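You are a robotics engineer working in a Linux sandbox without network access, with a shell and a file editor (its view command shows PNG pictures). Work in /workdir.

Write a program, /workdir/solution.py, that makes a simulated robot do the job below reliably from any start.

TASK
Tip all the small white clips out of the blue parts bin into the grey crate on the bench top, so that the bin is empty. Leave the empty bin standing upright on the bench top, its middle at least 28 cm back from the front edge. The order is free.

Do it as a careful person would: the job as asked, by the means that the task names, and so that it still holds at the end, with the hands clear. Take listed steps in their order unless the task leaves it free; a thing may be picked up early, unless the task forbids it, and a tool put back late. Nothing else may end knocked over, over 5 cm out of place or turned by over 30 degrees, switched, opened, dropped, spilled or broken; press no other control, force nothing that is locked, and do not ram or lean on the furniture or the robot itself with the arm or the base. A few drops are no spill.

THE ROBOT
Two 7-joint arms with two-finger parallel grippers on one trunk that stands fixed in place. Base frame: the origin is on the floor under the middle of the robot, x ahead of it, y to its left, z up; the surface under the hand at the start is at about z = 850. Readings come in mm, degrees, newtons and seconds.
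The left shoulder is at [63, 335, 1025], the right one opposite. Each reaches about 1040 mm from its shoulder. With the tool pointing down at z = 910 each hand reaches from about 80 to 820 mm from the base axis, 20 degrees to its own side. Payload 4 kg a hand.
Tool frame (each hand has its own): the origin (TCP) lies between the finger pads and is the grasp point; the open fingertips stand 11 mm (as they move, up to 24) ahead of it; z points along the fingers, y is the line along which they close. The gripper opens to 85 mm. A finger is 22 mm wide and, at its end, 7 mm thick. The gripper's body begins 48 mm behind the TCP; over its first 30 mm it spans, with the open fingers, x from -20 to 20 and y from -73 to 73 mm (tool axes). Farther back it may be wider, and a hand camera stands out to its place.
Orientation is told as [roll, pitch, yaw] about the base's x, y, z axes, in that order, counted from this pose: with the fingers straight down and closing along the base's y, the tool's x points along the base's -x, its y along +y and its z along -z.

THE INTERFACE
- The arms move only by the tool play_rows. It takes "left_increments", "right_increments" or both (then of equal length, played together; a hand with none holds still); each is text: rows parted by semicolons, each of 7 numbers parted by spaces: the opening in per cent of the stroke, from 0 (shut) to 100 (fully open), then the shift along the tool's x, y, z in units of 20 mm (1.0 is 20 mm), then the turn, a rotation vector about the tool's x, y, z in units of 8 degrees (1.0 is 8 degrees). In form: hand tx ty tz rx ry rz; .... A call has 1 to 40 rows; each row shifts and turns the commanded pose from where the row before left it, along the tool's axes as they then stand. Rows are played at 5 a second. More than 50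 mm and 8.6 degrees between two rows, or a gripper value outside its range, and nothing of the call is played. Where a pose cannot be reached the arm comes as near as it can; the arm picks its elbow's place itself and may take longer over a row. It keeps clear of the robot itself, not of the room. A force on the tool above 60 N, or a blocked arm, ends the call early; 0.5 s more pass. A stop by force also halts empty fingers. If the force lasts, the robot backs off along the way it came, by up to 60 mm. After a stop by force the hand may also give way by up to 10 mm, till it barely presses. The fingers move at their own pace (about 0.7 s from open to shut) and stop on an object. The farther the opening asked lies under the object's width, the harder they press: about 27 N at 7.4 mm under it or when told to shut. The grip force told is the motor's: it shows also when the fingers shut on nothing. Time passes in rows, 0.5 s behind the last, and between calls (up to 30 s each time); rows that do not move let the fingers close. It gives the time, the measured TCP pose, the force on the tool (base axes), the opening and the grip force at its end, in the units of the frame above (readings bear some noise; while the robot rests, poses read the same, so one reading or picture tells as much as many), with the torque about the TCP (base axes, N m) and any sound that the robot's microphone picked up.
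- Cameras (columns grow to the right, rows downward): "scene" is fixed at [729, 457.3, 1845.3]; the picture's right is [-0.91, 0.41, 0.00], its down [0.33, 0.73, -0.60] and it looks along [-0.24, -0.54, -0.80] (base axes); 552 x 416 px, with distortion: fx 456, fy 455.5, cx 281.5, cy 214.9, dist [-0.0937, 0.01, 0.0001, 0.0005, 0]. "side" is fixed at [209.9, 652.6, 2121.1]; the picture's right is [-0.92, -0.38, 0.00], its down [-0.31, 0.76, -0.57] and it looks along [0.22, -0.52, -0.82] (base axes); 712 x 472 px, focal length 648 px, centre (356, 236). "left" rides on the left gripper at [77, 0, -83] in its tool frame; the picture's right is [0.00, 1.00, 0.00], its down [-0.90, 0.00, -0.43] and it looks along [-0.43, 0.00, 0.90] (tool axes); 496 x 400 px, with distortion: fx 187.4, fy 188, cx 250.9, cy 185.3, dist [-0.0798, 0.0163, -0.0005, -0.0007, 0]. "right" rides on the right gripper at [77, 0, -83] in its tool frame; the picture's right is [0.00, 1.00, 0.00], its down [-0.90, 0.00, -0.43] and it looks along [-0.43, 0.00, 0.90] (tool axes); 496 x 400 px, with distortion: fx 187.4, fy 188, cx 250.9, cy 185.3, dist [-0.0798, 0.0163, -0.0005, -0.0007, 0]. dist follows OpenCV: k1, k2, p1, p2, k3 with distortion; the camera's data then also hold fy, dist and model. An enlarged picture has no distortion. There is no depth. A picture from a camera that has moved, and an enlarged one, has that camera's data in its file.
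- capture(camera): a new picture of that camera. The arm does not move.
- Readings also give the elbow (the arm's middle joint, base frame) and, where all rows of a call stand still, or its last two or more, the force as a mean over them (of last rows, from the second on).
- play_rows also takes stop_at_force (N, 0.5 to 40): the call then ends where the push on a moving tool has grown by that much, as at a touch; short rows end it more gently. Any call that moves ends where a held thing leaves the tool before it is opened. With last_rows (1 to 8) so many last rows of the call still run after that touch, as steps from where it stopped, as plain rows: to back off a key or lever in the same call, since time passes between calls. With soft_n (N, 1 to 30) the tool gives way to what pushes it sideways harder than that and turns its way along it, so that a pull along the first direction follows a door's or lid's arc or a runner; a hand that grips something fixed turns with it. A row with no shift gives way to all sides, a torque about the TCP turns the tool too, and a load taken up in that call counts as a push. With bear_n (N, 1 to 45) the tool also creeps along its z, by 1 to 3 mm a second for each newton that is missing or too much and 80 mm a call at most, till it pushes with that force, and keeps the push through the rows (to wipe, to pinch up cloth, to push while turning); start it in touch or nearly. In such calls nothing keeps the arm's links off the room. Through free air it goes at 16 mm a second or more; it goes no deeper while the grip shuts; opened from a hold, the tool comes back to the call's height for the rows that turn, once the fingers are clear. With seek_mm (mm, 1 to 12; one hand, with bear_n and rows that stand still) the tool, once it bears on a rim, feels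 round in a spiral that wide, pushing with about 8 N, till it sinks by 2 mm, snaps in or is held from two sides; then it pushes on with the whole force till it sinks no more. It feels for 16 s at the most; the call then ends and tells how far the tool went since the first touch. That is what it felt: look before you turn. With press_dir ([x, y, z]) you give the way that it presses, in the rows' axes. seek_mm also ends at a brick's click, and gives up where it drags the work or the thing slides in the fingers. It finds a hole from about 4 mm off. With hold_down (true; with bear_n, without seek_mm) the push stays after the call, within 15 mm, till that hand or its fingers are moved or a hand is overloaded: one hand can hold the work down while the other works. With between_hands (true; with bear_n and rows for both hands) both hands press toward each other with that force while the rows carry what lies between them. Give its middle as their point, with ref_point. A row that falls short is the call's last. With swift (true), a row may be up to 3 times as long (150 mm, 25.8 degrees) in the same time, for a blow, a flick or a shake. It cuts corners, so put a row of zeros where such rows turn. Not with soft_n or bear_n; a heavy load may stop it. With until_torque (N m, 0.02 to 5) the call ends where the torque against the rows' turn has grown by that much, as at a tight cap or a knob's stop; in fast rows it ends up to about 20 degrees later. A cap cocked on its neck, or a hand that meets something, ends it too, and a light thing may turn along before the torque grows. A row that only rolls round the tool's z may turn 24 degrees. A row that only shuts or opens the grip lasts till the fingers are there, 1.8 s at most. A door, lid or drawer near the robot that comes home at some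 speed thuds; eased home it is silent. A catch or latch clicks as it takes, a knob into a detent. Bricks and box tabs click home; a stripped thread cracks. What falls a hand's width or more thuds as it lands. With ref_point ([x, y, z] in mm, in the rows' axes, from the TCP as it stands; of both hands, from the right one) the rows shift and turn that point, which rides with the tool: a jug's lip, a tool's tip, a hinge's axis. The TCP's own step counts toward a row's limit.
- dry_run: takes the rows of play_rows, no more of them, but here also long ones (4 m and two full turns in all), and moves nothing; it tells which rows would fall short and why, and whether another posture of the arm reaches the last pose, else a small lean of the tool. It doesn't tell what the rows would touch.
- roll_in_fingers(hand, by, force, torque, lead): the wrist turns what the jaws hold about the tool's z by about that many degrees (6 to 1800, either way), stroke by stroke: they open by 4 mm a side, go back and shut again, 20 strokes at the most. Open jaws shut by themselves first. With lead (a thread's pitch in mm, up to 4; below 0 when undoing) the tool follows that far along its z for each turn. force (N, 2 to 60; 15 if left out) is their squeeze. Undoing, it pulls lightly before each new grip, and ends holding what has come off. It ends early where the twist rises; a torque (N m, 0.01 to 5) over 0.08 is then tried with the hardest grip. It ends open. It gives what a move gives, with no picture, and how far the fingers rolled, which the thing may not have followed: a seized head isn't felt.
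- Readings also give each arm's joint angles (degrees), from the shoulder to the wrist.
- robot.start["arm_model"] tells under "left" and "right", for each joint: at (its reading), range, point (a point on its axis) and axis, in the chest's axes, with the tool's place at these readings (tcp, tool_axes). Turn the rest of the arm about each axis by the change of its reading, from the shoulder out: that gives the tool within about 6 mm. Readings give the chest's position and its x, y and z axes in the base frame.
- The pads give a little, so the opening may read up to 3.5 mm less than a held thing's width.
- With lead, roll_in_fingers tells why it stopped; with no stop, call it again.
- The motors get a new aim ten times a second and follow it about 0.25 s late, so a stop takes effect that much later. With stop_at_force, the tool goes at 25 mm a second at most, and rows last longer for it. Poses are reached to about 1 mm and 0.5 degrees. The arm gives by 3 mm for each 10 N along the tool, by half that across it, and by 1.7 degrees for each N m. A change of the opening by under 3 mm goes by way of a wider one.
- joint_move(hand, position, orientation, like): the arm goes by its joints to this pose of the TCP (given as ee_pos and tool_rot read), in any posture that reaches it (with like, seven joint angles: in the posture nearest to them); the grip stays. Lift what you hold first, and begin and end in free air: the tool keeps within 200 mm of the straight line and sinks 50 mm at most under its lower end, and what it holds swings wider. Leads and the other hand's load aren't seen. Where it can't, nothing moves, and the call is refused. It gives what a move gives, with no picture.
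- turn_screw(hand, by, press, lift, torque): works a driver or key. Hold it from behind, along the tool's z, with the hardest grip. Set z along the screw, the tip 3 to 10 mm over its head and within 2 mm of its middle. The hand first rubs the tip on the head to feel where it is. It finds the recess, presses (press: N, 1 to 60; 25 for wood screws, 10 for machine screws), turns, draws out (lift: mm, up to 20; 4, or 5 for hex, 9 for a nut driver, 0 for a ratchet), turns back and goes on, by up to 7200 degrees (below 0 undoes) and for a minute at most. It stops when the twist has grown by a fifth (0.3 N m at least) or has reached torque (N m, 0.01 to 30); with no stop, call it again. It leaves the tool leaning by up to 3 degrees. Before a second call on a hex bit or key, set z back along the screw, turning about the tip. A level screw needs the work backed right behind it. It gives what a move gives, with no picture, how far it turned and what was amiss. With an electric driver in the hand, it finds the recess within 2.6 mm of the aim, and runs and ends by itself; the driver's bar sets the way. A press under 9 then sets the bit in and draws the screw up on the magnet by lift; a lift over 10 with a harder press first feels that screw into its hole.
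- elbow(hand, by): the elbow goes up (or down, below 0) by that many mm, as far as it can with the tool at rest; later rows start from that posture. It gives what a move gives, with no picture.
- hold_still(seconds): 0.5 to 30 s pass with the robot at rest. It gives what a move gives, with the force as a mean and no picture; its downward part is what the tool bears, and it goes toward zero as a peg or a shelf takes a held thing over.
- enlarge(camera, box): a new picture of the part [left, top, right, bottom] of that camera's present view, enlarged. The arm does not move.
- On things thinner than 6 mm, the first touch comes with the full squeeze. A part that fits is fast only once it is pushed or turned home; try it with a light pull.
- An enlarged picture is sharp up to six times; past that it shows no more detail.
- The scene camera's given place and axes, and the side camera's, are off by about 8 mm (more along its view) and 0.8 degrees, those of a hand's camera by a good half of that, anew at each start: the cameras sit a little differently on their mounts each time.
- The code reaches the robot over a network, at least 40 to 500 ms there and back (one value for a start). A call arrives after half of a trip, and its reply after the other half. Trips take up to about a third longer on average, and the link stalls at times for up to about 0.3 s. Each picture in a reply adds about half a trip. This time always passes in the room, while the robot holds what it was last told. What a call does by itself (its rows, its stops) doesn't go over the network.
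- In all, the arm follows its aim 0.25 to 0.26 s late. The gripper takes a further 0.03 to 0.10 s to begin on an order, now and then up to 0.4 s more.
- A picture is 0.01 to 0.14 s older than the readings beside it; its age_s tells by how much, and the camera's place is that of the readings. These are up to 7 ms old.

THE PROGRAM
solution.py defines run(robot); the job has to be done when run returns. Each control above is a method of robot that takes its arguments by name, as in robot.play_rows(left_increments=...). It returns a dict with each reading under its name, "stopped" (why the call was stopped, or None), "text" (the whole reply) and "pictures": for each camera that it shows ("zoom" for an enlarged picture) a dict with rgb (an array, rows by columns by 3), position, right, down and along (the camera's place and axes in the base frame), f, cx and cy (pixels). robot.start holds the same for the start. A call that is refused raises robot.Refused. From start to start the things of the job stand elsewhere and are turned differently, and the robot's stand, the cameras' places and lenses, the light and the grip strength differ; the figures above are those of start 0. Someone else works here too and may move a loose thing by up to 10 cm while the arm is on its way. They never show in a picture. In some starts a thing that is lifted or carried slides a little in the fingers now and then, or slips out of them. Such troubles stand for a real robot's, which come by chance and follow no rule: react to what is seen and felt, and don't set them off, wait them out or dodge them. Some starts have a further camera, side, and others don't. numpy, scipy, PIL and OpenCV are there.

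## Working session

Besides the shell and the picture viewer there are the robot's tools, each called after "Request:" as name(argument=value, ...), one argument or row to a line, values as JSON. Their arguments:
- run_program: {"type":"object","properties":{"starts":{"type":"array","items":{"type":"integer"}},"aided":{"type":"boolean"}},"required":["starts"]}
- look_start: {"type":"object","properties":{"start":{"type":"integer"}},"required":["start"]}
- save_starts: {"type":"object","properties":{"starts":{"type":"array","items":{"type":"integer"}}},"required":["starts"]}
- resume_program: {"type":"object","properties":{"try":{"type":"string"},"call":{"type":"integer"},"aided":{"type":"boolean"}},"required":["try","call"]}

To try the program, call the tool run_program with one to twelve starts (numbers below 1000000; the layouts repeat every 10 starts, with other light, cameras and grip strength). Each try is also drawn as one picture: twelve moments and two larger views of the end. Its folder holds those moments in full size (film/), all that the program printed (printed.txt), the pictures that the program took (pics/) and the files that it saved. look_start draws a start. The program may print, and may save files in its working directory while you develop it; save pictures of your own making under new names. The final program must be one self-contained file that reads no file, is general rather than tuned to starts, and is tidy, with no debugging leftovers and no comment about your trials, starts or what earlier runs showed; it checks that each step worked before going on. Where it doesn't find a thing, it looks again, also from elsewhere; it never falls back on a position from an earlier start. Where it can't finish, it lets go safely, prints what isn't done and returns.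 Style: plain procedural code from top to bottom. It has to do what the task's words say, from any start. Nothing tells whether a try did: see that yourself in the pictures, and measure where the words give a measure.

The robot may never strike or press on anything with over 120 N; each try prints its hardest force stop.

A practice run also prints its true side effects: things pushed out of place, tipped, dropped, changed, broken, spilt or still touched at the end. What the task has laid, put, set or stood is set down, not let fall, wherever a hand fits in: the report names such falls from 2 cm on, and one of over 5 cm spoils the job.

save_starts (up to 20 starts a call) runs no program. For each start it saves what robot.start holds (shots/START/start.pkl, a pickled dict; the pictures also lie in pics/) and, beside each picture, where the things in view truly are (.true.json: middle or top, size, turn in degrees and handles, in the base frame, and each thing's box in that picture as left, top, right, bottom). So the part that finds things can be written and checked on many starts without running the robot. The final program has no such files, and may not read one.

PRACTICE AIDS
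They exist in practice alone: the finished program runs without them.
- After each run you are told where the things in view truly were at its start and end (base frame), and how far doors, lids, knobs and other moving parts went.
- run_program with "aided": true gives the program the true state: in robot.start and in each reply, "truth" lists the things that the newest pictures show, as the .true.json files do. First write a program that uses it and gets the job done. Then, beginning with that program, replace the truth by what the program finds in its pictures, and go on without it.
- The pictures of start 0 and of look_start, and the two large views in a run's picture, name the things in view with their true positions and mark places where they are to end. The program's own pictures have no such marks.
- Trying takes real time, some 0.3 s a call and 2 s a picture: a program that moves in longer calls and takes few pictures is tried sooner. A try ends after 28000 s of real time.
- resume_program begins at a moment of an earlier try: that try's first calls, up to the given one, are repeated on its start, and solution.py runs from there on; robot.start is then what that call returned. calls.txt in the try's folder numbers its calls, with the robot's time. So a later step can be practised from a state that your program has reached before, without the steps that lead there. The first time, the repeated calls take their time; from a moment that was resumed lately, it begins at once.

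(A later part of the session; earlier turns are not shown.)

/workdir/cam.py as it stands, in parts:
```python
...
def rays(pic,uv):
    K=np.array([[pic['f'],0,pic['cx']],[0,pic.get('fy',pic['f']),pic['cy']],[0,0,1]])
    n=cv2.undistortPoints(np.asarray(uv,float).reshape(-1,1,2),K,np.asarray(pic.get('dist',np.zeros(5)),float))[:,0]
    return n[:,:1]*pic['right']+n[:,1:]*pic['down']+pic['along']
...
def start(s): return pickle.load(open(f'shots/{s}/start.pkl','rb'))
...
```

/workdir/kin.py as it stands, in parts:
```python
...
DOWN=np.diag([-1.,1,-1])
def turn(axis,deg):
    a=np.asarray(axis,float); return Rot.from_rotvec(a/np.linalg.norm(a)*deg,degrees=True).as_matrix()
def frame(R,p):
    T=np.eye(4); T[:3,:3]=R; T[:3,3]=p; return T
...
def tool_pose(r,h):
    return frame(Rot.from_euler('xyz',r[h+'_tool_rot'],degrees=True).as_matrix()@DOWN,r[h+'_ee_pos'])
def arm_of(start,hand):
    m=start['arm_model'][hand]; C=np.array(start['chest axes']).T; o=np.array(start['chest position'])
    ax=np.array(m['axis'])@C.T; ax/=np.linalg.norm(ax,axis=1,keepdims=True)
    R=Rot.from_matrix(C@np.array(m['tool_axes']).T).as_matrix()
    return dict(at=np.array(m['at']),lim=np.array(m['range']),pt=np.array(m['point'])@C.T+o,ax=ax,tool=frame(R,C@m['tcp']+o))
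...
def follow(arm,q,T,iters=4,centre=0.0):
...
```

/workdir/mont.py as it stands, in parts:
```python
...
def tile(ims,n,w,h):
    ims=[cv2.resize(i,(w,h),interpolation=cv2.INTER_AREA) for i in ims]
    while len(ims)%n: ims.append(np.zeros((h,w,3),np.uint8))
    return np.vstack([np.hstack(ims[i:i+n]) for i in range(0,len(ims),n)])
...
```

```bash
cd /workdir && cat exp2.py && cat see.py && cat tsee.py && cat cam.py mont.py
```

```text
def between(A,B,step=30,ang=6):
    rv=Rot.from_matrix(A[:3,:3].T@B[:3,:3]).as_rotvec(degrees=True)
    n=int(max(1,np.ceil(np.linalg.norm(B[:3,3]-A[:3,3])/step),np.ceil(np.linalg.norm(rv)/ang)))
    return [frame(A[:3,:3]@Rot.from_rotvec(rv*i/n,degrees=True).as_matrix(),A[:3,3]+(B[:3,3]-A[:3,3])*i/n) for i in range(1,n+1)]
def rows_of(T,path,g,step=30,ang=6):
    out=[]
    for W in path:
        for N in between(T,W,step,ang):
            D=np.linalg.inv(T)@N
            out.append(' '.join('%.4f'%v for v in [g,*(D[:3,3]/20),*(Rot.from_matrix(D[:3,:3]).as_rotvec(degrees=True)/8)])); T=N
    return out
def rpy(T): return Rot.from_matrix(T[:3,:3]@DOWN).as_euler('xyz',degrees=True).tolist()
def run(robot):
    np.set_printoptions(precision=0,suppress=True,linewidth=200)
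    r=robot.start; H='left'; arm=arm_of(r,H)
    def thing(n): return [t for t in r['truth'] if t['name']==n][0]
    edge=thing('checking bench')['top'][0]-470
    def poses():
        b=thing('clips bin'); c=thing('grey crate')
        return standing(*b['centre'][:2],b['yaw']-90),standing(*c['centre'][:2],c['yaw'])
    def show(tag):
        b=[t for t in r['truth'] if t['name']=='clips bin']
        s=''
        if b:
            b=b[0]; s='bin %s tilt %d rel %s h %s'%(np.array(b['centre']),b['tilt'],apply(np.linalg.inv(tool_pose(r,H)),[b['centre']])[0],apply(np.linalg.inv(tool_pose(r,H)),b['handles'])[0])
        c=[t['centre'][:2] for t in r['truth'] if t['name']=='grey crate']
        print(tag,r['time'],s,c,'Fz',r[H+'_contact_force'][2],'w',r[H+'_gripper_width'],r[H+'_grip_force'],np.array(r[H+'_joint angles']),r['stopped'] or '',[k+':'+str(v) for k,v in r.items() if 'reach' in k or 'heard' in k] or '')
    def go(P,g,step=30,ang=6,**kw):
        nonlocal r
        rw=rows_of(tool_pose(r,H),P,g,step,ang)
        for i in range(0,len(rw),40):
            r=robot.play_rows(**{H+'_increments':';'.join(rw[i:i+40])},**kw)
            if r['stopped']: break
    show('start')
    T=tool_pose(r,'right'); W=T.copy(); W[:3,3]=[300,-520,1260]
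    r=robot.play_rows(right_increments=';'.join(rows_of(T,[W],100))); show('parked')
    for attempt in range(4):
        B,K=poses()
        C,worst,marg,jump,clear,q0,q=survey(arm,B,K,edge)
        sc=[min(marg[i],25)-jump[i]-C[i][-1]/10-C[i][2]/10-1000*(not(worst[i]<3 and jump[i]<20 and clear[i]>0)) for i in range(len(C))]
        i=int(np.argmax(sc)); print('plan',C[i],sc[i],q0[i],q[i])
        wall,side,slant,phi,head,swing,_=C[i]; G=grasp(wall,side,slant); T0=B@G; pre=raised(T0,100)
        r=robot.joint_move(hand=H,position=pre[:3,3].tolist(),orientation=rpy(pre),like=q0[i].tolist()); show('pre')
        robot.capture(camera='left'); r=robot.hold_still(seconds=0.5)
        B2,K2=poses()
        if np.abs(B2-B)[:3,3].max()>3 or np.abs(K2-K)[:3,3].max()>3: print('MOVED'); continue
        go([pre],50); go([T0],50,step=15,stop_at_force=8); show('at')
        go([T0],0); show('shut')
        P,_=pour_path(B,G,phi,swing,K,edge,100); P=P@G
        go([raised(T0,25)],0,step=8); show('lift')
        seq=[P[1:4]]+[P[k:k+4] for k in range(4,28,4)]+[P[::-1][k:k+7] for k in range(0,21,7)]+[P[::-1][21:27],[raised(T0,25)]]
        lost=False
        for k,S in enumerate(seq):
            go(S,0,step=25,ang=3 if k in(5,6) else 5.5); show('seg%d'%k)
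            if r[H+'_gripper_width']<1.5 or r['stopped']: lost=True; break
        if lost:
            print('LOST',r['text']); robot.capture(camera='scene'); robot.capture(camera='left'); r=robot.hold_still(seconds=1); show('lost'); return
        go([raised(T0,-15)],0,step=3,stop_at_force=4); show('down')
        go([tool_pose(r,H)],50); go([pre],50); show('off'); robot.capture(camera='right'); r=robot.hold_still(seconds=.5)
        print('clips',apply(np.linalg.inv(K),[t['centre'] for t in r['truth'] if 'white trim' in t['name']]).tolist().__len__(),np.round(apply(np.linalg.inv(K),[t['centre'] for t in r['truth'] if 'white trim' in t['name']])[:,:2]).tolist())
        return
import cv2
import numpy as np
from scipy import ndimage
from scipy.spatial.transform import Rotation
from kin import *
from plan import BENCH_Z, BIN, LIP_H, CRATE, UP, heading, wrap, apply, raised
BENCH_DEPTH=780.

def view_of(picture):
    """A picture freed of its distortion and colour cast, with its projection matrix."""
    K = np.array([[picture["f"], 0, picture["cx"]], [0, picture.get("fy") or picture["f"], picture["cy"]], [0, 0, 1]])
    dist = picture.get("dist")
    dist = np.zeros(5) if dist is None else np.array(dist, float)
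    rgb = cv2.undistort(np.ascontiguousarray(picture["rgb"][..., :3]), K, dist).astype(np.float32)
    grey = rgb.mean(2)
    pale = (grey > np.percentile(grey, 60)) & (np.ptp(rgb, axis=2) < 0.25 * grey)
    white = np.percentile(rgb[pale], 60, axis=0) if pale.sum() > 500 else np.full(3, 180.0)
    rgb /= white.astype(np.float32)
    R = np.array([picture["right"], picture["down"], picture["along"]], float)
    eye = np.array(picture["position"], float)
    soft = cv2.GaussianBlur(rgb, (0, 0), 0.7)
    blue = (soft[..., 2] - soft[..., 0]) / (soft[..., 2] + soft[..., 0] + 0.08)
    return dict(rgb=rgb, grey=soft.mean(2), blue=blue, eye=eye, P=K @ np.c_[R, -R @ eye])


def sample(view, image, points, outside=0.0):
    """The image's values where a grid of points appears in the view."""
    h = (points @ view["P"][:, :3].T + view["P"][:, 3]).astype(np.float32)
    uv = np.where(h[..., 2:] > 1, h[..., :2] / np.maximum(h[..., 2:], 1), -9).astype(np.float32)
    return cv2.remap(image, uv, None, cv2.INTER_LINEAR, borderValue=(outside,) * 3)


def grid(xs, ys, z):
    X, Y = np.meshgrid(xs, ys, indexing="ij")
    return np.stack([X, Y, np.full(X.shape, z)], -1)


def place_of(view, z):
    """Where the ray of every pixel meets the level z; far away where it never does."""
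    v, u = np.indices(view["grey"].shape)
    rays = np.stack([u, v, np.ones_like(u)], -1) @ np.linalg.inv(view["P"][:, :3]).T
    return view["eye"] + rays * ((z - view["eye"][2]) / np.minimum(rays[..., 2:], -1e-3))


def find_bench(views):
    """The bench's frame: on its front edge, x pointing back. None if no long edge shows."""
    xs, best = np.arange(80.0, 520.0, 2.0), (0.12, None)
    for angle in np.arange(-15, 15.1, 0.5):
        T = standing(0, 0, angle, 0)
        points = apply(T, grid(xs, np.arange(-450.0, 451.0, 10.0), BENCH_Z))
        step = 0
        for view in views:
            light = np.minimum(sample(view, view["rgb"][..., 2], points, np.nan), 1.0) ** 2
            rise = np.nan_to_num(light[4:] - light[:-4])
            step = step + np.clip(rise, -0.5, 0.5).mean(1) / len(views)
        step = ndimage.gaussian_filter1d(step, 1.5)
        if step.max() > best[0]:
            best = (step.max(), T @ standing(xs[step.argmax() + 2], 0, 0))
    return best[1], best[0]


def climb(score, x, steps, halvings):
    """Pattern search for the greatest score near x."""
    x, steps = np.array(x, float), np.array(steps, float)
    best = score(x)
    for _ in range(halvings):
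        for _ in range(12):
            before = x
            for move in np.vstack([np.diag(steps), -np.diag(steps)]):
                value = score(x + move)
                if value > best:
                    best, x = value, x + move
            if x is before:
                break
            value = score(2 * x - before)
            if value > best:
                best, x = value, 2 * x - before
        steps /= 2
    return best, x


def bin_faces():
    l, w, h = BIN / [2, 2, 1]
    sides = [[(-l, y, 0), (l, y, 0), (l, y, h), (-l, y, h)] for y in (-w, w)]
    ends = [[(x, -w, 0), (x, w, 0), (x, w, top), (x, -w, top)] for x, top in ((-l, h), (l, LIP_H))]
    return np.array(sides + ends + [[(-l, -w, 0), (l, -w, 0), (l, w, 0), (-l, w, 0)]])

FACES = bin_faces()

def outline(view, faces):
    """The pixels that the faces cover, as a mask and the part of the picture it belongs to."""
    polygons = []
    for h in faces @ view["P"][:, :3].T + view["P"][:, 3]:
        if h[:, 2].min() < 8:
            kept = []
            for a, b in zip(h, np.roll(h, -1, 0)):
                if a[2] >= 8:
                    kept.append(a)
                if (a[2] >= 8) != (b[2] >= 8):
                    kept.append(a + (b - a) * (8 - a[2]) / (b[2] - a[2]))
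            h = np.array(kept).reshape(-1, 3)
        if len(h):
            polygons.append(h[:, :2] / h[:, 2:])
    corners = np.vstack(polygons) if polygons else np.zeros((1, 2))
    size = np.array(view["grey"].shape[::-1])
    low = np.clip(corners.min(0) - 2, 0, size - 1).astype(int)
    high = np.clip(corners.max(0) + 3, low + 1, size).astype(int)
    mask = np.zeros((high - low)[::-1], np.uint8)
    for polygon in polygons:
        cv2.fillConvexPoly(mask, np.round((polygon - low) * 16).astype(np.int32), 1, cv2.LINE_8, 4)
    return mask, (slice(low[1], high[1]), slice(low[0], high[0]))


def bin_evidence(view, bench):
    """Per pixel: +1 for the bin's blue, -1 for anything else, 0 for fingers and for blue beyond the bench top."""
    evidence = np.clip((view["blue"] - 0.16) / 0.08, -1, 1)
    dark = cv2.dilate(((view["grey"] < 0.3) & (view["blue"] < 0.12)).astype(np.uint8), np.ones((3, 3))) > 0
    evidence[dark & (evidence < 0)] = 0
    depth = apply(np.linalg.inv(bench), place_of(view, BENCH_Z))[..., 0]
    evidence[(depth > BENCH_DEPTH - 25) & (evidence > 0)] = 0
    return evidence


def bin_match(views, evidences, pose):
    """The blue that a bin at this pose explains, less the other colours under its outline, in pixels."""
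    total = 0.0
    for view, evidence in zip(views, evidences):
        mask, part = outline(view, apply(pose, FACES))
        total += cv2.sumElems(evidence[part] * mask)[0]
    return total


def bin_agreement(views, evidences, pose):
    """How well the outline and the blue round it agree: 1 where they are the same."""
    both = either = 0
    for view, evidence in zip(views, evidences):
        mask, part = outline(view, apply(pose, FACES))
        drawn = np.zeros(evidence.shape, bool)
        drawn[part] = mask
        near = cv2.dilate(drawn.astype(np.uint8), np.ones((25, 25))) > 0
        blue = ndimage.binary_fill_holes(evidence > 0)
        both += (drawn & blue).sum()
        either += (near & blue | drawn & (evidence < 0)).sum()
    return both / max(either, 500)


def find_bin(views, bench):
    """The pose of the upright bin (x toward its low wall) and how well it fits."""
    evidences = [bin_evidence(view, bench) for view in views]
    xs, ys = np.arange(60.0, 700.0, 10.0), np.arange(-650.0, 651.0, 10.0)
    votes = sum(ndimage.uniform_filter(sample(view, evidence, apply(bench, grid(xs, ys, z))), 13)
                for view, evidence in zip(views, evidences) for z in (10.0, 50.0, 90.0))
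    i, j = np.unravel_index(votes.argmax(), votes.shape)
    x, y, _ = apply(bench, [[xs[i], ys[j], 0]])[0]

    def score(p):
        return bin_match(views, evidences, standing(*p))

    rough = sorted((climb(score, [x, y, yaw], [16, 16, 12], 2) for yaw in range(0, 360, 45)), key=lambda fit: -fit[0])
    starts = [rough[0][1], rough[1][1], rough[0][1] + [0, 0, 180]]
    _, p = max((climb(score, p, [6, 6, 4], 4) for p in starts), key=lambda fit: fit[0])
    return standing(*p), bin_agreement(views, evidences, standing(*p))


def find_crate(views, bench):
    """The crate's pose from the edges of its rim, and the strength of its weakest side."""
    cell = 3.0
    xs, ys = np.arange(-60.0, 850.0, cell), np.arange(-800.0, 801.0, cell)
    points = apply(bench, grid(xs, ys, CRATE[2]))
    slopes = []
    for view in views:
        grey = sample(view, np.log(view["grey"] + 0.1), points, np.nan)
        plain = (np.abs(view["blue"]) < 0.1) & (view["grey"] > 0.2)
        weight = sample(view, cv2.erode(plain.astype(np.float32), np.ones((3, 3))), points)
        gx, gy = np.nan_to_num(np.gradient(grey))
        size = np.hypot(gx, gy) + 1e-6
        strength = weight * size / (size + 0.03)
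        slopes.append(np.dstack([strength, strength * (gx * gx - gy * gy) / size ** 2, strength * 2 * gx * gy / size ** 2]))
    field = cv2.GaussianBlur(np.mean(slopes, 0).astype(np.float32), (0, 0), 1.3)
    half = (CRATE[:2] / 2 - 9) / cell
    centre = np.array(field.shape[:2]) / 2
    best = (-1,)
    for yaw in np.arange(0, 180, 2.5):
        R = turn(UP, yaw)[:2, :2]
        along = np.cos(np.radians(2 * yaw)) * field[..., 1] + np.sin(np.radians(2 * yaw)) * field[..., 2]
        reach = np.arange(-290, 291.0)
        at = (np.stack(np.meshgrid(reach, reach, indexing="ij"), -1) @ R.T + centre).astype(np.float32)
        along = cv2.remap(along, at[..., 1], at[..., 0], cv2.INTER_LINEAR)
        a, b = np.round(half).astype(int)
        ends = np.maximum(cv2.blur(along, (2 * b - 8, 5)), 0) ** 0.5
        sides = np.maximum(cv2.blur(-along, (5, 2 * a - 8)), 0) ** 0.5
        four = np.array([np.roll(ends, a, 0), np.roll(ends, -a, 0), np.roll(sides, b, 1), np.roll(sides, -b, 1)])
        total = four.mean(0)
        i, j = np.unravel_index(total.argmax(), total.shape)
        if total[i, j] > best[0]:
            best = (total[i, j], four[:, i, j].min(), at[i, j] * cell + [xs[0], ys[0]], yaw)
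    return bench @ standing(*best[2], best[3], 0), best[:2]
from see import *
import cam,time,sys
E=[]
for s in range(int(sys.argv[1]),int(sys.argv[2])):
    d=cam.start(s); L=LAY[s%10]; t=time.time()
    V={c:view_of(p) for c,p in d['pictures'].items()}; H=[V['left'],V['right']]
    bench,q=find_bench(H); t1=time.time()
    B,qb=find_bin(H,bench); t2=time.time()
    K,qk=find_crate(H,bench); t3=time.time()
    K2,qk2=find_crate(list(V.values()),bench)
    ek=lambda K:'%4.0f %4.0f %5.1f'%(K[0,3]-L[3],K[1,3]-L[4],(heading(K[:,0])-L[5]+90)%180-90)
    print('%2d edge %4.0f %4.1f q%.2f | bin %4.0f %4.0f %6.1f q%.2f | crate %s q%.2f %.2f | all %s q%.2f %.2f | %.1f %.1f %.1f'%(s,bench[0,3]-L[6]+470,heading(bench[:,0]),q,B[0,3]-L[0],B[1,3]-L[1],wrap(heading(B[:,0])-L[2]+90),qb,ek(K),*qk,ek(K2),*qk2,t1-t,t2-t1,t3-t2))
import numpy as np,cv2,json,pickle
def project(pic,P):
    d=np.asarray(P,float)-pic['position']
    z=d@np.asarray(pic['along']); zz=np.maximum(z,1e-3)
    x=d@np.asarray(pic['right'])/zz; y=d@np.asarray(pic['down'])/zz
    k1,k2,p1,p2,k3=pic.get('dist',[0]*5) if pic.get('dist') is not None else [0]*5
    r=np.minimum(x*x+y*y,3.5); s=1+r*(k1+r*(k2+r*k3))
    u=pic['cx']+pic['f']*(x*s+2*p1*x*y+p2*(r+2*x*x)); v=pic['cy']+pic.get('fy',pic['f'])*(y*s+p1*(r+2*y*y)+2*p2*x*y)
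    return np.where(z>1,u,-1e4),np.where(z>1,v,-1e4)
def rays(pic,uv):
    K=np.array([[pic['f'],0,pic['cx']],[0,pic.get('fy',pic['f']),pic['cy']],[0,0,1]])
    n=cv2.undistortPoints(np.asarray(uv,float).reshape(-1,1,2),K,np.asarray(pic.get('dist',np.zeros(5)),float))[:,0]
    return n[:,:1]*pic['right']+n[:,1:]*pic['down']+pic['along']
def onplane(pic,uv,z):
    r=rays(pic,uv); return pic['position']+r*((z-pic['position'][2])/r[:,2:])
def load(f):
    d={k:(np.array(v) if isinstance(v,list) else v) for k,v in json.load(open(f.replace('.png','.json'))).items()}
    d['rgb']=cv2.imread(f)[:,:,::-1].copy(); return d
def start(s): return pickle.load(open(f'shots/{s}/start.pkl','rb'))
def ortho(pic,z,xs,ys):
    X,Y=np.meshgrid(xs,ys,indexing='ij'); u,v=project(pic,np.stack([X,Y,X*0+z],-1))
    return cv2.remap(pic['rgb'],u.astype('f'),v.astype('f'),cv2.INTER_LINEAR)
import pickle,sys,numpy as np,cv2
def tile(ims,n,w,h):
    ims=[cv2.resize(i,(w,h),interpolation=cv2.INTER_AREA) for i in ims]
    while len(ims)%n: ims.append(np.zeros((h,w,3),np.uint8))
    return np.vstack([np.hstack(ims[i:i+n]) for i in range(0,len(ims),n)])
if __name__=='__main__':
  for a in range(0,10,2):
    ims=[]
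    for s in (a,a+1):
        d=pickle.load(open(f'shots/{s}/start.pkl','rb'))
        for c in('scene','side','right','left'):
            ims.append(d['pictures'][c]['rgb'][:,:,::-1] if c in d['pictures'] else np.zeros((10,10,3),np.uint8))
    cv2.imwrite(f'pics/m{a}.png',tile(ims,4,500,400))
```

View /workdir/start0/pics/000_scene.png

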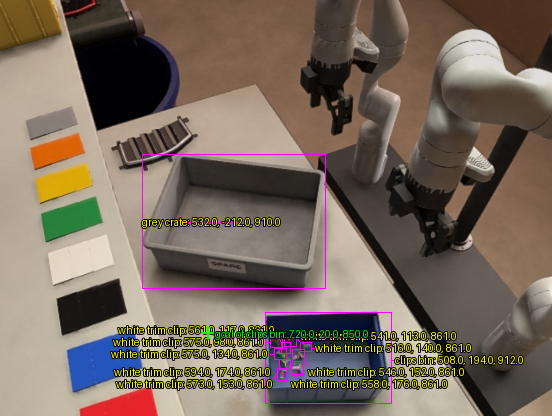

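View /workdir/pics/m0.png

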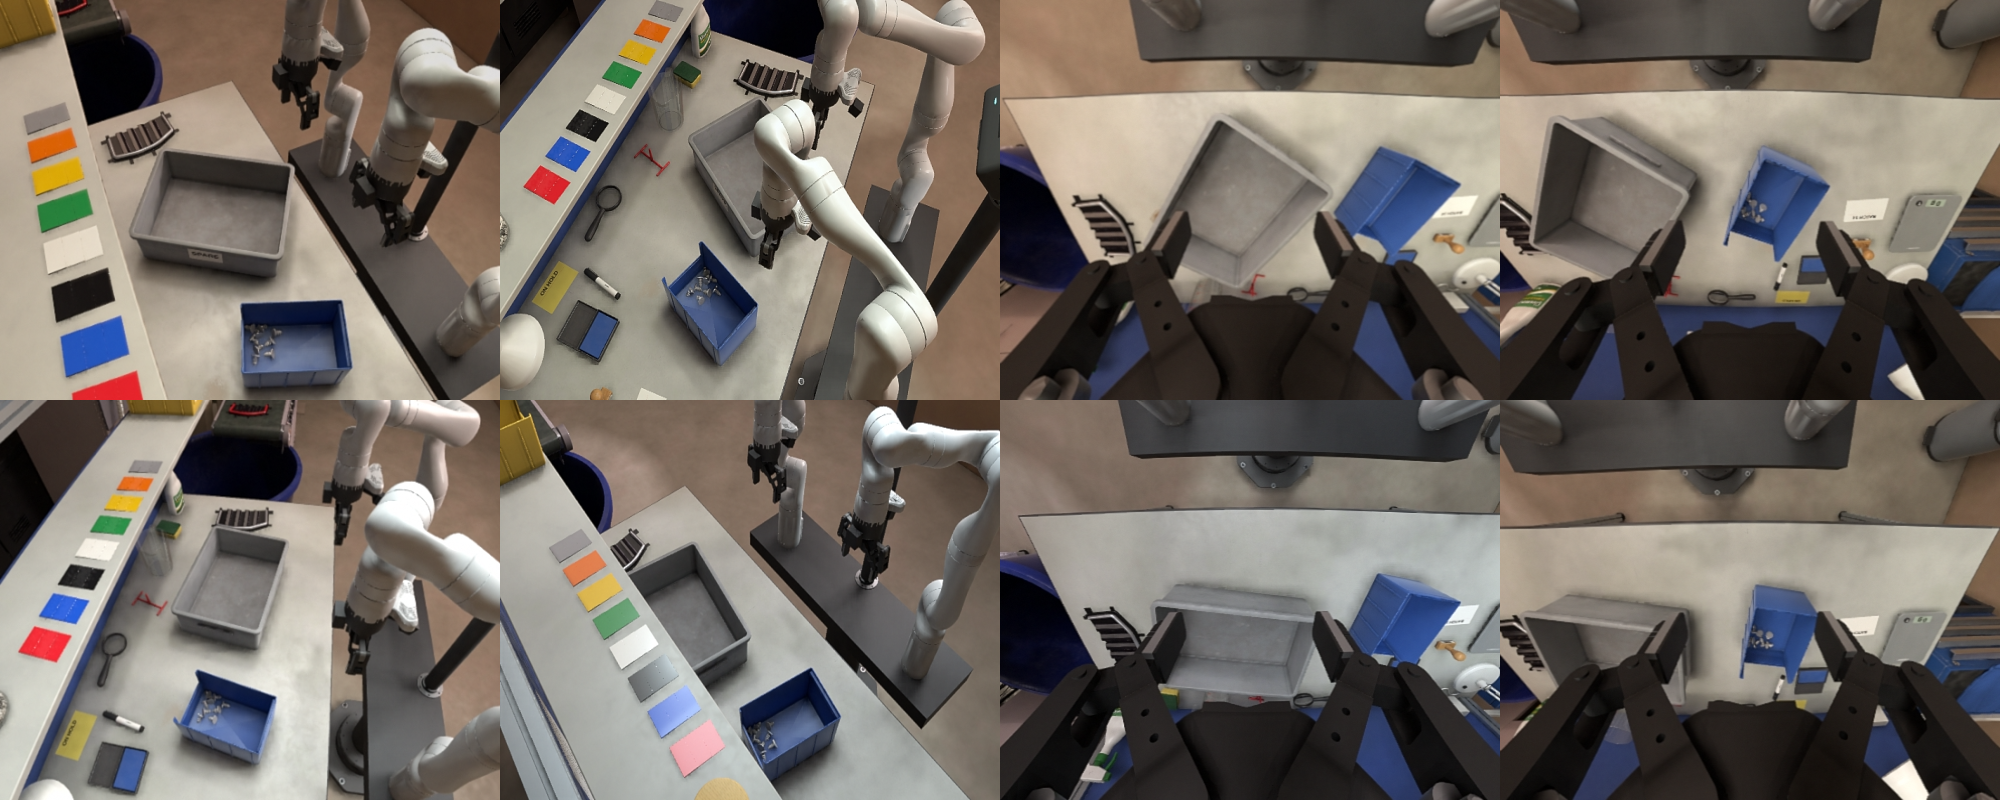

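```bash
cd /workdir && ls runs runs/* | head -80; cat shots/0/pics/*left.true.json | head -c 3500; nproc
```

```text
runs:
002_start0
003_start0
004_start1
004_start10
004_start2
004_start3
004_start4
004_start5
004_start6
004_start7
004_start8
004_start9

runs/002_start0:
calls.txt
film
film.png
pics
printed.txt
solution.py

runs/003_start0:
calls.txt
film
film.png
pics
printed.txt
solution.py

runs/004_start1:
calls.txt
film
film.png
pics
printed.txt
solution.py

runs/004_start10:
calls.txt
film
film.png
pics
printed.txt
solution.py

runs/004_start2:
calls.txt
film
film.png
pics
printed.txt
solution.py

runs/004_start3:
calls.txt
film
film.png
pics
printed.txt
solution.py

runs/004_start4:
calls.txt
film
film.png
pics
printed.txt
solution.py

runs/004_start5:
calls.txt
film
film.png
pics
printed.txt
solution.py

runs/004_start6:
calls.txt
{"time_s": 0.0, "things": [{"name": "clips bin", "centre": [508.0, 194.0, 912.0], "size": [150.0, 235.0, 125.0], "yaw": 67.0, "tilt": 0, "foot_top_z": [850.0, 975.0], "handles": [[613.0, 149.0, 915.0]], "box": [221, 145, 327, 262]}, {"name": "grey crate", "centre": [532.0, -212.0, 910.0], "size": [400.0, 300.0, 120.0], "yaw": 146.0, "tilt": 0, "foot_top_z": [850.0, 970.0], "box": [29, 110, 197, 283]}, {"name": "white trim clip", "centre": [575.0, 98.0, 861.0], "size": [22.0, 22.0, 23.0], "yaw": 36.0, "tilt": 109, "foot_top_z": [843.0, 878.0]}, {"name": "white trim clip", "centre": [575.0, 134.0, 861.0], "size": [22.0, 22.0, 23.0], "yaw": -147.0, "tilt": 109, "foot_top_z": [843.0, 878.0], "box": [239, 211, 249, 219]}, {"name": "white trim clip", "centre": [541.0, 113.0, 861.0], "size": [22.0, 22.0, 23.0], "yaw": -49.0, "tilt": 109, "foot_top_z": [843.0, 878.0]}, {"name": "white trim clip", "centre": [546.0, 152.0, 861.0], "size": [22.0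, 22.0, 23.0], "yaw": 60.0, "tilt": 109, "foot_top_z": [843.0, 878.0], "box": [247, 200, 255, 208]}, {"name": "white trim clip", "centre": [561.0, 117.0, 861.0], "size": [22.0, 22.0, 23.0], "yaw": 177.0, "tilt": 109, "foot_top_z": [845.0, 876.0], "box": [238, 207, 244, 214]}, {"name": "white trim clip", "centre": [594.0, 174.0, 861.0], "size": [22.0, 22.0, 23.0], "yaw": 165.0, "tilt": 109, "foot_top_z": [842.0, 879.0], "box": [254, 215, 262, 223]}, {"name": "white trim clip", "centre": [516.0, 140.0, 861.0], "size": [22.0, 22.0, 23.0], "yaw": -168.0, "tilt": 109, "foot_top_z": [845.0, 876.0], "box": [243, 192, 250, 202]}, {"name": "white trim clip", "centre": [558.0, 176.0, 861.0], "size": [22.0, 22.0, 23.0], "yaw": -125.0, "tilt": 109, "foot_top_z": [843.0, 878.0], "box": [257, 204, 264, 212]}, {"name": "white trim clip", "centre": [573.0, 153.0, 861.0], "size": [22.0, 22.0, 23.0], "yaw": -46.0, "tilt": 109, "foot_top_z": [843.0, 878.0], "box": [248, 209, 256, 218]}, {"name": "checking bench", "top": [720.0, 20.0, 850.0], "size": [1520.0, 420.0], "yaw": -90.0}]}2
```

```bash
cd /workdir && cat > study2.py <<'E'
from kin import *
import cam,itertools
np.set_printoptions(precision=0,suppress=True,linewidth=200)
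d=cam.start(0); arm=arm_of(d,'right'); print(arm['lim'].T)
def hp(p,h,pitch): return frame(turn([0,0,1],h)@turn([0,-1,0],pitch)@DOWN,p)
T0=tool_pose(d,'right')
C=list(itertools.product((300,380,450),(-500,-600,-680),(1180,1250),(20,40,60),(20,35,50)))
TT=np.array([hp(c[:3],c[3],c[4]) for c in C])
q=np.tile(arm['at'],(len(C),1))
rv=Rot.from_matrix(T0[:3,:3].T@TT[:,:3,:3]).as_rotvec(); marg=np.full(len(C),999.)
for k in np.linspace(0,1,21)[1:]:
    T=TT.copy(); T[:,:3,:3]=T0[:3,:3]@Rot.from_rotvec(rv*k).as_matrix(); T[:,:3,3]=T0[:3,3]+k*(TT[:,:3,3]-T0[:3,3])
    q,err,pts=follow(arm,q,T,4,0.05)
m=np.minimum(q-arm['lim'][:,0],arm['lim'][:,1]-q).min(1)
for c,qq,e,mm,p in zip(C,q,err,m,pts):
    if e<2 and mm>12 and c[1]<-550 and c[3]>=40: print(c,qq,'%.0f'%mm,p[3])
print([ (s,np.array(cam.start(s)['chest position']),np.array(cam.start(s)['left_ee_pos'])) for s in range(0,20,3)])
E
python3 study2.py
```

```text
[[-175. -126. -175.    2. -175. -117. -175.]
 [ 175.  126.  175.  145.  175.  117.  175.]]
[(0, array([   0.,   -0., 1025.]), array([ 345.,  149., 1231.])), (3, array([   0.,    0., 1025.]), array([ 357.,  119., 1231.])), (6, array([   0.,   -0., 1025.]), array([ 356.,  122., 1231.])), (9, array([   0.,    0., 1025.]), array([ 370.,   71., 1231.])), (12, array([  -0.,    0., 1025.]), array([ 352.,  132., 1231.])), (15, array([   0.,   -0., 1025.]), array([ 345.,  151., 1231.])), (18, array([   0.,    0., 1025.]), array([ 337.,  168., 1231.]))]
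```

```bash
cd /workdir && python3 - <<'E'
import cam,cv2,numpy as np
from mont import tile
ims=[]
for s,c in ((0,'side'),(10,'side'),(20,'scene'),(30,'scene'),(10,'scene'),(30,'side')):
    p=cam.start(s)['pictures'][c]; im=p['rgb'][:,:,::-1].copy(); print(s,c,im.shape,np.round(p['position']))
    ims.append(im)
cv2.imwrite('pics/lamp.png',tile(ims,3,640,460))
E
```

```text
0 side (472, 712, 3) [ 210.  653. 2121.]
10 side (472, 712, 3) [ 811.  694. 2093.]
20 scene (416, 552, 3) [ 400.  621. 1720.]
30 scene (416, 552, 3) [ 466.  673. 1666.]
10 scene (416, 552, 3) [ 275.  474. 1824.]
30 side (472, 712, 3) [-497.  818. 2112.]
```

View /workdir/pics/lamp.png

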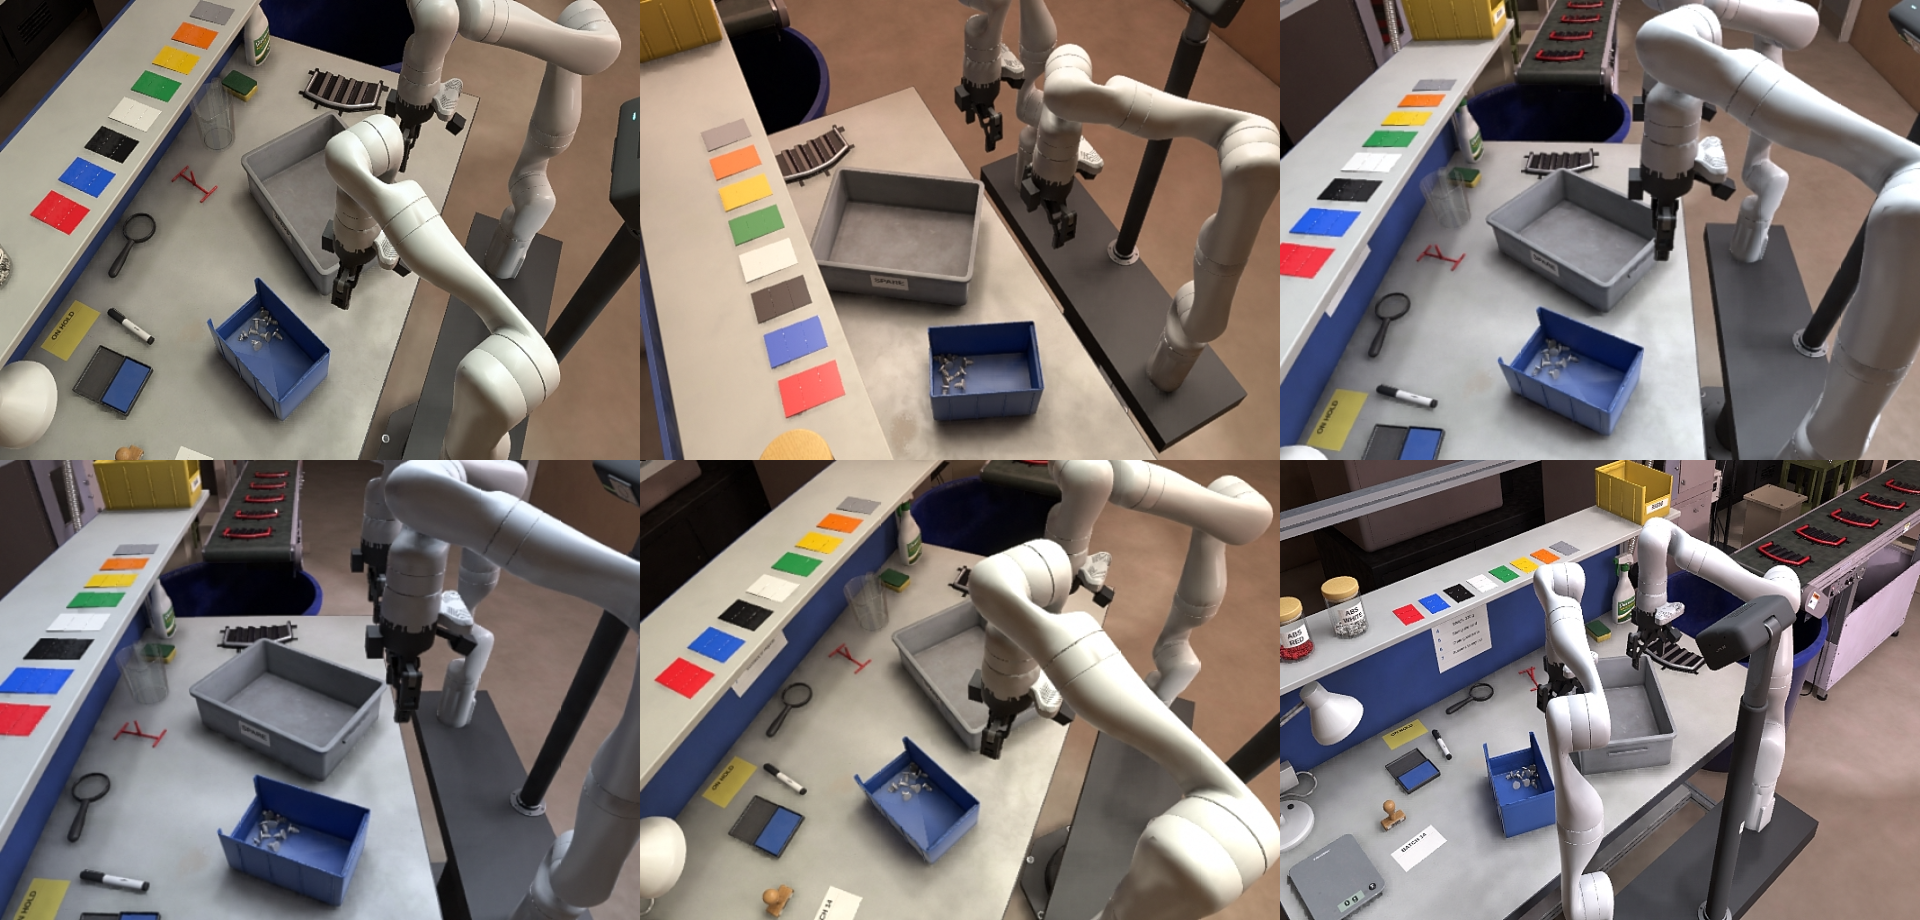

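```bash
cd /workdir && cat > study2.py <<'E'
from kin import *
import cam,itertools
np.set_printoptions(precision=0,suppress=True,linewidth=200)
A=np.zeros((3,3));b=np.zeros(3)
for s,c,uv in((0,'side',(25,412)),(30,'side',(61,259))):
    p=cam.start(s)['pictures'][c]; r=cam.rays(p,[uv])[0]; r/=np.linalg.norm(r); M=np.eye(3)-np.outer(r,r); A+=M; b+=M@p['position']
print('lamp',np.linalg.solve(A,b))
d=cam.start(0); arm=arm_of(d,'right')
def hp(p,h,pitch): return frame(turn([0,0,1],h)@turn([0,-1,0],pitch)@DOWN,p)
T0=tool_pose(d,'right')
C=list(itertools.product((380,450,520,580),(-560,-660),(1130,1200),(0,20,40,60),(20,35,50)))
TT=np.array([hp(c[:3],c[3],c[4]) for c in C])
q=np.tile(arm['at'],(len(C),1))
rv=Rot.from_matrix(T0[:3,:3].T@TT[:,:3,:3]).as_rotvec(); marg=np.full(len(C),999.)
for k in np.linspace(0,1,21)[1:]:
    T=TT.copy(); T[:,:3,:3]=T0[:3,:3]@Rot.from_rotvec(rv*k).as_matrix(); T[:,:3,3]=T0[:3,3]+k*(TT[:,:3,3]-T0[:3,3])
    q,err,pts=follow(arm,q,T,4,0.05)
m=np.minimum(q-arm['lim'][:,0],arm['lim'][:,1]-q).min(1)
n=0
for c,qq,e,mm,p,T in zip(C,q,err,m,pts,TT):
    # where crate (600,-200,950) and bin (600,200,1050) appear, degrees right / down
    cp=T[:3,:3]@[77,0,-83]+T[:3,3]; Rc=np.array([[0,1,0],[-.9,0,-.43],[-.43,0,.9]])@T[:3,:3].T
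    a=[np.degrees(np.arctan2((Rc@(np.array(t)-cp))[:2],(Rc@(np.array(t)-cp))[2])) for t in((600,-200,950),(600,200,1050))]
    if e<2 and mm>3 and c[3]>=40: print(c,qq,'%.0f'%mm,*a); n+=1
    if n>45: break
E
python3 study2.py
```

```text
lamp [ 817.  529. 1137.]
```

```bash
cd /workdir && sed -i 's/if e<2 and mm>3 and c\[3\]>=40:/if c[0] in(450,580) and c[2]==1200:/' study2.py && python3 study2.py
```

```text
lamp [ 817.  529. 1137.]
(450, -560, 1200, 0, 20) [ -7.   7.  38.  75. -18.  85. 175.] 0 [43. -6.] [67.  6.]
(450, -560, 1200, 0, 35) [ 71. -41.  59.  90.  40.  75. 175.] 0 [ 45. -17.] [68. -4.]
(450, -560, 1200, 0, 50) [ 59. -46.  54. 104.  41.  54. 174.] 1 [ 49. -28.] [ 69. -14.]
(450, -560, 1200, 20, 20) [-18.  11.  31.  71. -24.  92. 175.] 0 [31.  5.] [53. 23.]
(450, -560, 1200, 20, 35) [ 93. -63.  41.  82.  59. 101. 175.] 0 [32. -7.] [51. 11.]
(450, -560, 1200, 20, 50) [ 85. -71.  38.  93.  59.  86. 175.] 0 [ 34. -18.] [51. -1.]
(450, -560, 1200, 40, 20) [-35.  15.  13.  65. -24.  98. 175.] 0 [19. 10.] [37. 28.]
(450, -560, 1200, 40, 35) [110. -71.  25.  69.  69. 117. 175.] 0 [19. -1.] [35. 16.]
(450, -560, 1200, 40, 50) [110. -81.  13.  79.  72. 117. 175.] 0 [ 20. -14.] [34.  3.]
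(450, -560, 1200, 60, 20) [-51.  21. -13.  56. -16. 105. 175.] 0 [ 5. 13.] [19. 31.]
(450, -560, 1200, 60, 35) [117. -69.  25.  49.  67. 117. 175.] 0 [5. 1.] [17. 18.]
(450, -560, 1200, 60, 50) [117. -79.  11.  57.  68. 117. 175.] 0 [  5. -12.] [16.  5.]
(450, -660, 1200, 0, 20) [-49.  17.  -0.  61. -15.  88. 175.] 0 [50. -6.] [70.  6.]
(450, -660, 1200, 0, 35) [ 82. -56.  55.  78.  58.  91. 175.] 0 [ 52. -17.] [70. -4.]
(450, -660, 1200, 0, 50) [ 71. -61.  52.  92.  57.  71. 175.] 0 [ 56. -28.] [ 71. -14.]
(450, -660, 1200, 20, 20) [-56.  22.  -9.  55. -15.  95. 175.] 0 [38.  7.] [55. 24.]
(450, -660, 1200, 20, 35) [101. -70.  30.  66.  78. 117. 175.] 0 [38. -4.] [54. 12.]
(450, -660, 1200, 20, 50) [ 96. -79.  24.  77.  75. 108. 175.] 0 [ 40. -16.] [53. -0.]
(450, -660, 1200, 40, 20) [-64.  29. -27.  46.  -7. 104. 175.] 0 [24. 14.] [39. 30.]
(450, -660, 1200, 40, 35) [107. -68.  29.  47.  75. 117. 175.] 0 [24.  2.] [36. 17.]
(450, -660, 1200, 40, 50) [106. -78.  14.  56.  77. 117. 175.] 0 [ 24. -11.] [35.  4.]
(450, -660, 1200, 60, 20) [-66.  39. -50.  34.   9. 115. 175.] 0 [ 9. 17.] [21. 32.]
(450, -660, 1200, 60, 35) [120. -56.  38.   2.  76. 117. 175.] 0 [9. 4.] [19. 19.]
(450, -660, 1200, 60, 50) [114. -68.  20.  17.  74. 117. 175.] 0 [ 9. -8.] [18.  6.]
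(580, -560, 1200, 0, 20) [-57.  38. -77.  50.  40.  94. 175.] 0 [ 51. -24.] [ 73. -15.]
(580, -560, 1200, 0, 35) [-50.  15. -22.  72. -12.  63. 175.] 0 [ 55. -35.] [ 75. -24.]
(580, -560, 1200, 0, 50) [ 82. -39.  76.  92.  42.  47. 174.] 1 [ 62. -47.] [ 78. -33.]
(580, -560, 1200, 20, 20) [ -53.   54. -114.   43.   71.  112.  175.] 0 [41. -7.] [60. 16.]
(580, -560, 1200, 20, 35) [-62.  23. -39.  64. -11.  73. 175.] 0 [ 43. -18.] [59.  5.]
(580, -560, 1200, 20, 50) [101. -68.  48.  80.  67.  82. 175.] 0 [ 47. -29.] [60. -6.]
(580, -560, 1200, 40, 20) [ -48.   56. -121.   32.   77.  117.  175.] 0 [30.  3.] [45. 26.]
(580, -560, 1200, 40, 35) [-68.  42. -73.  49.  14.  88. 175.] 0 [31. -8.] [43. 14.]
(580, -560, 1200, 40, 50) [-42.  24.  11.  68. -55.  88. 175.] 0 [ 33. -20.] [42.  1.]
(580, -560, 1200, 60, 20) [ -37.   53. -116.    5.   80.  117.  175.] 0 [18.  9.] [28. 30.]
(580, -560, 1200, 60, 35) [ -55.   55. -100.   29.   42.  112.  175.] 0 [18. -3.] [25. 17.]
(580, -560, 1200, 60, 50) [-62.  43. -41.  43. -25.  99. 175.] 0 [ 19. -15.] [25.  4.]
(580, -660, 1200, 0, 20) [-55.  50. -95.  32.  64. 106. 175.] 0 [ 57. -24.] [ 75. -15.]
(580, -660, 1200, 0, 35) [-72.  32. -59.  58.  13.  70. 175.] 0 [ 62. -35.] [ 77. -24.]
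(580, -660, 1200, 0, 50) [ 88. -56.  68.  80.  59.  64. 175.] 0 [ 68. -47.] [ 79. -33.]
(580, -660, 1200, 20, 20) [ -50.   53. -105.   19.   74.  114.  175.] 0 [46. -3.] [61. 18.]
(580, -660, 1200, 20, 35) [-71.  43. -71.  45.  20.  85. 175.] 0 [ 48. -14.] [61.  7.]
(580, -660, 1200, 20, 50) [107. -75.  34.  64.  82.  99. 175.] 0 [ 51. -26.] [61. -4.]
(580, -660, 1200, 40, 20) [ -40.   52. -100.    2.   76.  117.  175.] 0 [34.  8.] [46. 28.]
(580, -660, 1200, 40, 35) [-60.  53. -83.  24.  33. 106. 175.] 0 [34. -4.] [44. 15.]
(580, -660, 1200, 40, 50) [-64.  39. -22.  45. -37.  92. 175.] 0 [ 36. -15.] [43.  2.]
(580, -660, 1200, 60, 20) [-34.  53. -96.   2.  74. 117. 175.] 0 [20. 14.] [29. 31.]
```

```bash
cd /workdir && cat > study2.py <<'E'
from kin import *
import cam,itertools
np.set_printoptions(precision=0,suppress=True,linewidth=200)
d=cam.start(0); arm=arm_of(d,'right')
def hp(p,h,pitch,roll): return frame(turn([0,0,1],h)@turn([0,-1,0],pitch)@DOWN@turn([0,0,1],roll),p)
C=list(itertools.product((300,380,460),(-520,-600),(1230,1300,1370),(0,15,30,45),(20,35,50,65),(0,180,90,-90)))
TT=np.array([hp(c[:3],*c[3:]) for c in C])
tg=np.array([(x,y,970) for x in(380,850) for y in(-450,80)]+[(x,y,z) for x in(450,750) for y in(50,350) for z in(1000,1125)])
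vis=[]
for T in TT:
    cp=T[:3,:3]@[77,0,-83]+T[:3,3]; Rc=np.array([[0,1,0],[-.9,0,-.43],[-.43,0,.9]])@T[:3,:3].T
    h=(tg-cp)@Rc.T; a=np.degrees(np.arctan2(h[:,:2],h[:,2:]))
    vis.append(np.maximum(np.maximum(np.abs(a[:,0])-52,np.maximum(-44-a[:,1],a[:,1]-14)),0).sum())
vis=np.array(vis); idx=np.argsort(vis)[:400]
seeds=np.array([[a,b,c,70,0,100,j] for a,b,c in((30,10,0),(-20,35,-55),(60,-30,50),(-30,10,0)) for j in(-120,0,120)],float)
q,err,pts=follow(arm,np.tile(seeds,(len(idx),1)),np.repeat(TT[idx],len(seeds),0),40,0.1)
m=np.minimum(q-arm['lim'][:,0],arm['lim'][:,1]-q).min(1)-100*(err>2)
n=0
for k,i in enumerate(idx):
    j=k*len(seeds)+m[k*len(seeds):(k+1)*len(seeds)].argmax()
    if m[j]>10: print(C[i],'%.0f'%vis[i],q[j],'%.0f'%m[j],pts[j,3],pts[j,5]); n+=1
    if n>24: break
E
python3 study2.py
```

```text
(300, -520, 1300, 30, 50, 0) 0 [  41.  -43.   54.   81.   -0.   88. -134.] 29 [-148. -523. 1336.] [  95. -639. 1499.]
(300, -520, 1300, 45, 50, 0) 0 [  54.  -45.   60.   73.   -0.   98. -126.] 19 [-104. -574. 1326.] [ 132. -688. 1499.]
(300, -520, 1370, 30, 50, 180) 0 [ 57. -45.  43.  65.  14.  99.  29.] 18 [ -95. -582. 1324.] [  95. -639. 1569.]
(380, -600, 1300, 45, 50, 0) 0 [  75.  -44.   81.   53.    2.  104. -119.] 13 [  -3. -611. 1332.] [ 212. -768. 1499.]
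(380, -600, 1230, 45, 50, 0) 0 [  69.  -48.   79.   69.    4.   93. -116.] 24 [ -40. -624. 1309.] [ 212. -768. 1429.]
(300, -600, 1370, 30, 50, 0) 0 [  58.  -39.   68.   51.    2.  107. -132.] 10 [ -70. -559. 1354.] [  95. -719. 1569.]
(380, -520, 1230, 45, 50, 0) 0 [  62.  -45.   71.   83.    1.   83. -121.] 34 [ -70. -595. 1325.] [ 212. -688. 1429.]
(380, -600, 1230, 30, 50, 0) 0 [  58.  -45.   73.   80.    5.   79. -125.] 38 [ -90. -585. 1324.] [ 175. -719. 1429.]
(300, -600, 1230, 30, 50, 0) 0 [  47.  -50.   65.   83.    7.   86. -126.] 31 [-150. -570. 1299.] [  95. -719. 1429.]
(300, -600, 1300, 45, 65, -90) 0 [ 58. -53.  73.  67.  -7.  98. -26.] 19 [-108. -616. 1284.] [ 102. -798. 1431.]
(300, -600, 1230, 45, 50, 0) 0 [  58.  -52.   71.   73.    6.   98. -116.] 19 [-104. -614. 1289.] [ 132. -768. 1429.]
(300, -600, 1230, 45, 65, -90) 0 [ 54. -57.  75.  79.  -5.  91. -20.] 26 [-136. -621. 1257.] [ 102. -798. 1361.]
(300, -520, 1230, 45, 50, 0) 0 [  51.  -50.   61.   87.    2.   89. -122.] 28 [-134. -584. 1299.] [ 132. -688. 1429.]
(300, -520, 1230, 30, 50, 0) 0 [  39.  -48.   55.   95.    3.   79. -131.] 38 [-176. -530. 1310.] [  95. -639. 1429.]
(300, -600, 1300, 30, 50, 0) 0 [  51.  -45.   64.   69.    4.   95. -129.] 22 [-118. -565. 1325.] [  95. -719. 1499.]
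(300, -600, 1230, 45, 65, 0) 0 [  56.  -62.   69.   79.    1.   91. -116.] 26 [-137. -642. 1228.] [ 102. -798. 1361.]
(460, -600, 1230, 45, 50, 0) 0 [  82.  -47.   89.   62.    3.   91. -116.] 26 [  32. -631. 1318.] [ 292. -768. 1429.]
(300, -600, 1230, 30, 65, 0) 0 [  45.  -61.   64.   90.    3.   76. -123.] 41 [-191. -594. 1236.] [  57. -740. 1361.]
(300, -600, 1230, 45, 65, 180) 0 [ 64. -73.  50.  79.  18.  93.  46.] 24 [-108. -695. 1150.] [ 102. -799. 1361.]
(300, -600, 1300, 45, 65, 180) 0 [ 67. -65.  50.  67.  14.  99.  45.] 18 [ -84. -682. 1205.] [ 102. -799. 1431.]
(380, -600, 1370, 45, 65, -90) 0 [ 75. -44.  86.  47. -14. 103. -29.] 14 [  -6. -611. 1331.] [ 182. -798. 1501.]
(380, -520, 1370, 45, 65, -90) 1 [ 79. -59.  42.  65.  21.  92. -60.] 25 [  -0. -683. 1247.] [ 182. -719. 1501.]
(300, -600, 1230, 30, 65, 180) 1 [ 40. -51.  75.  90. -10.  77.  70.] 40 [-182. -548. 1292.] [  57. -740. 1361.]
(380, -520, 1370, 45, 50, -90) 1 [ 72. -33.  83.  51. -11. 106. -33.] 11 [   3. -544. 1383.] [ 212. -688. 1569.]
(300, -600, 1230, 45, 50, -90) 1 [ 56. -47.  78.  73.  -1.  98. -19.] 19 [-100. -587. 1317.] [ 132. -768. 1429.]
```

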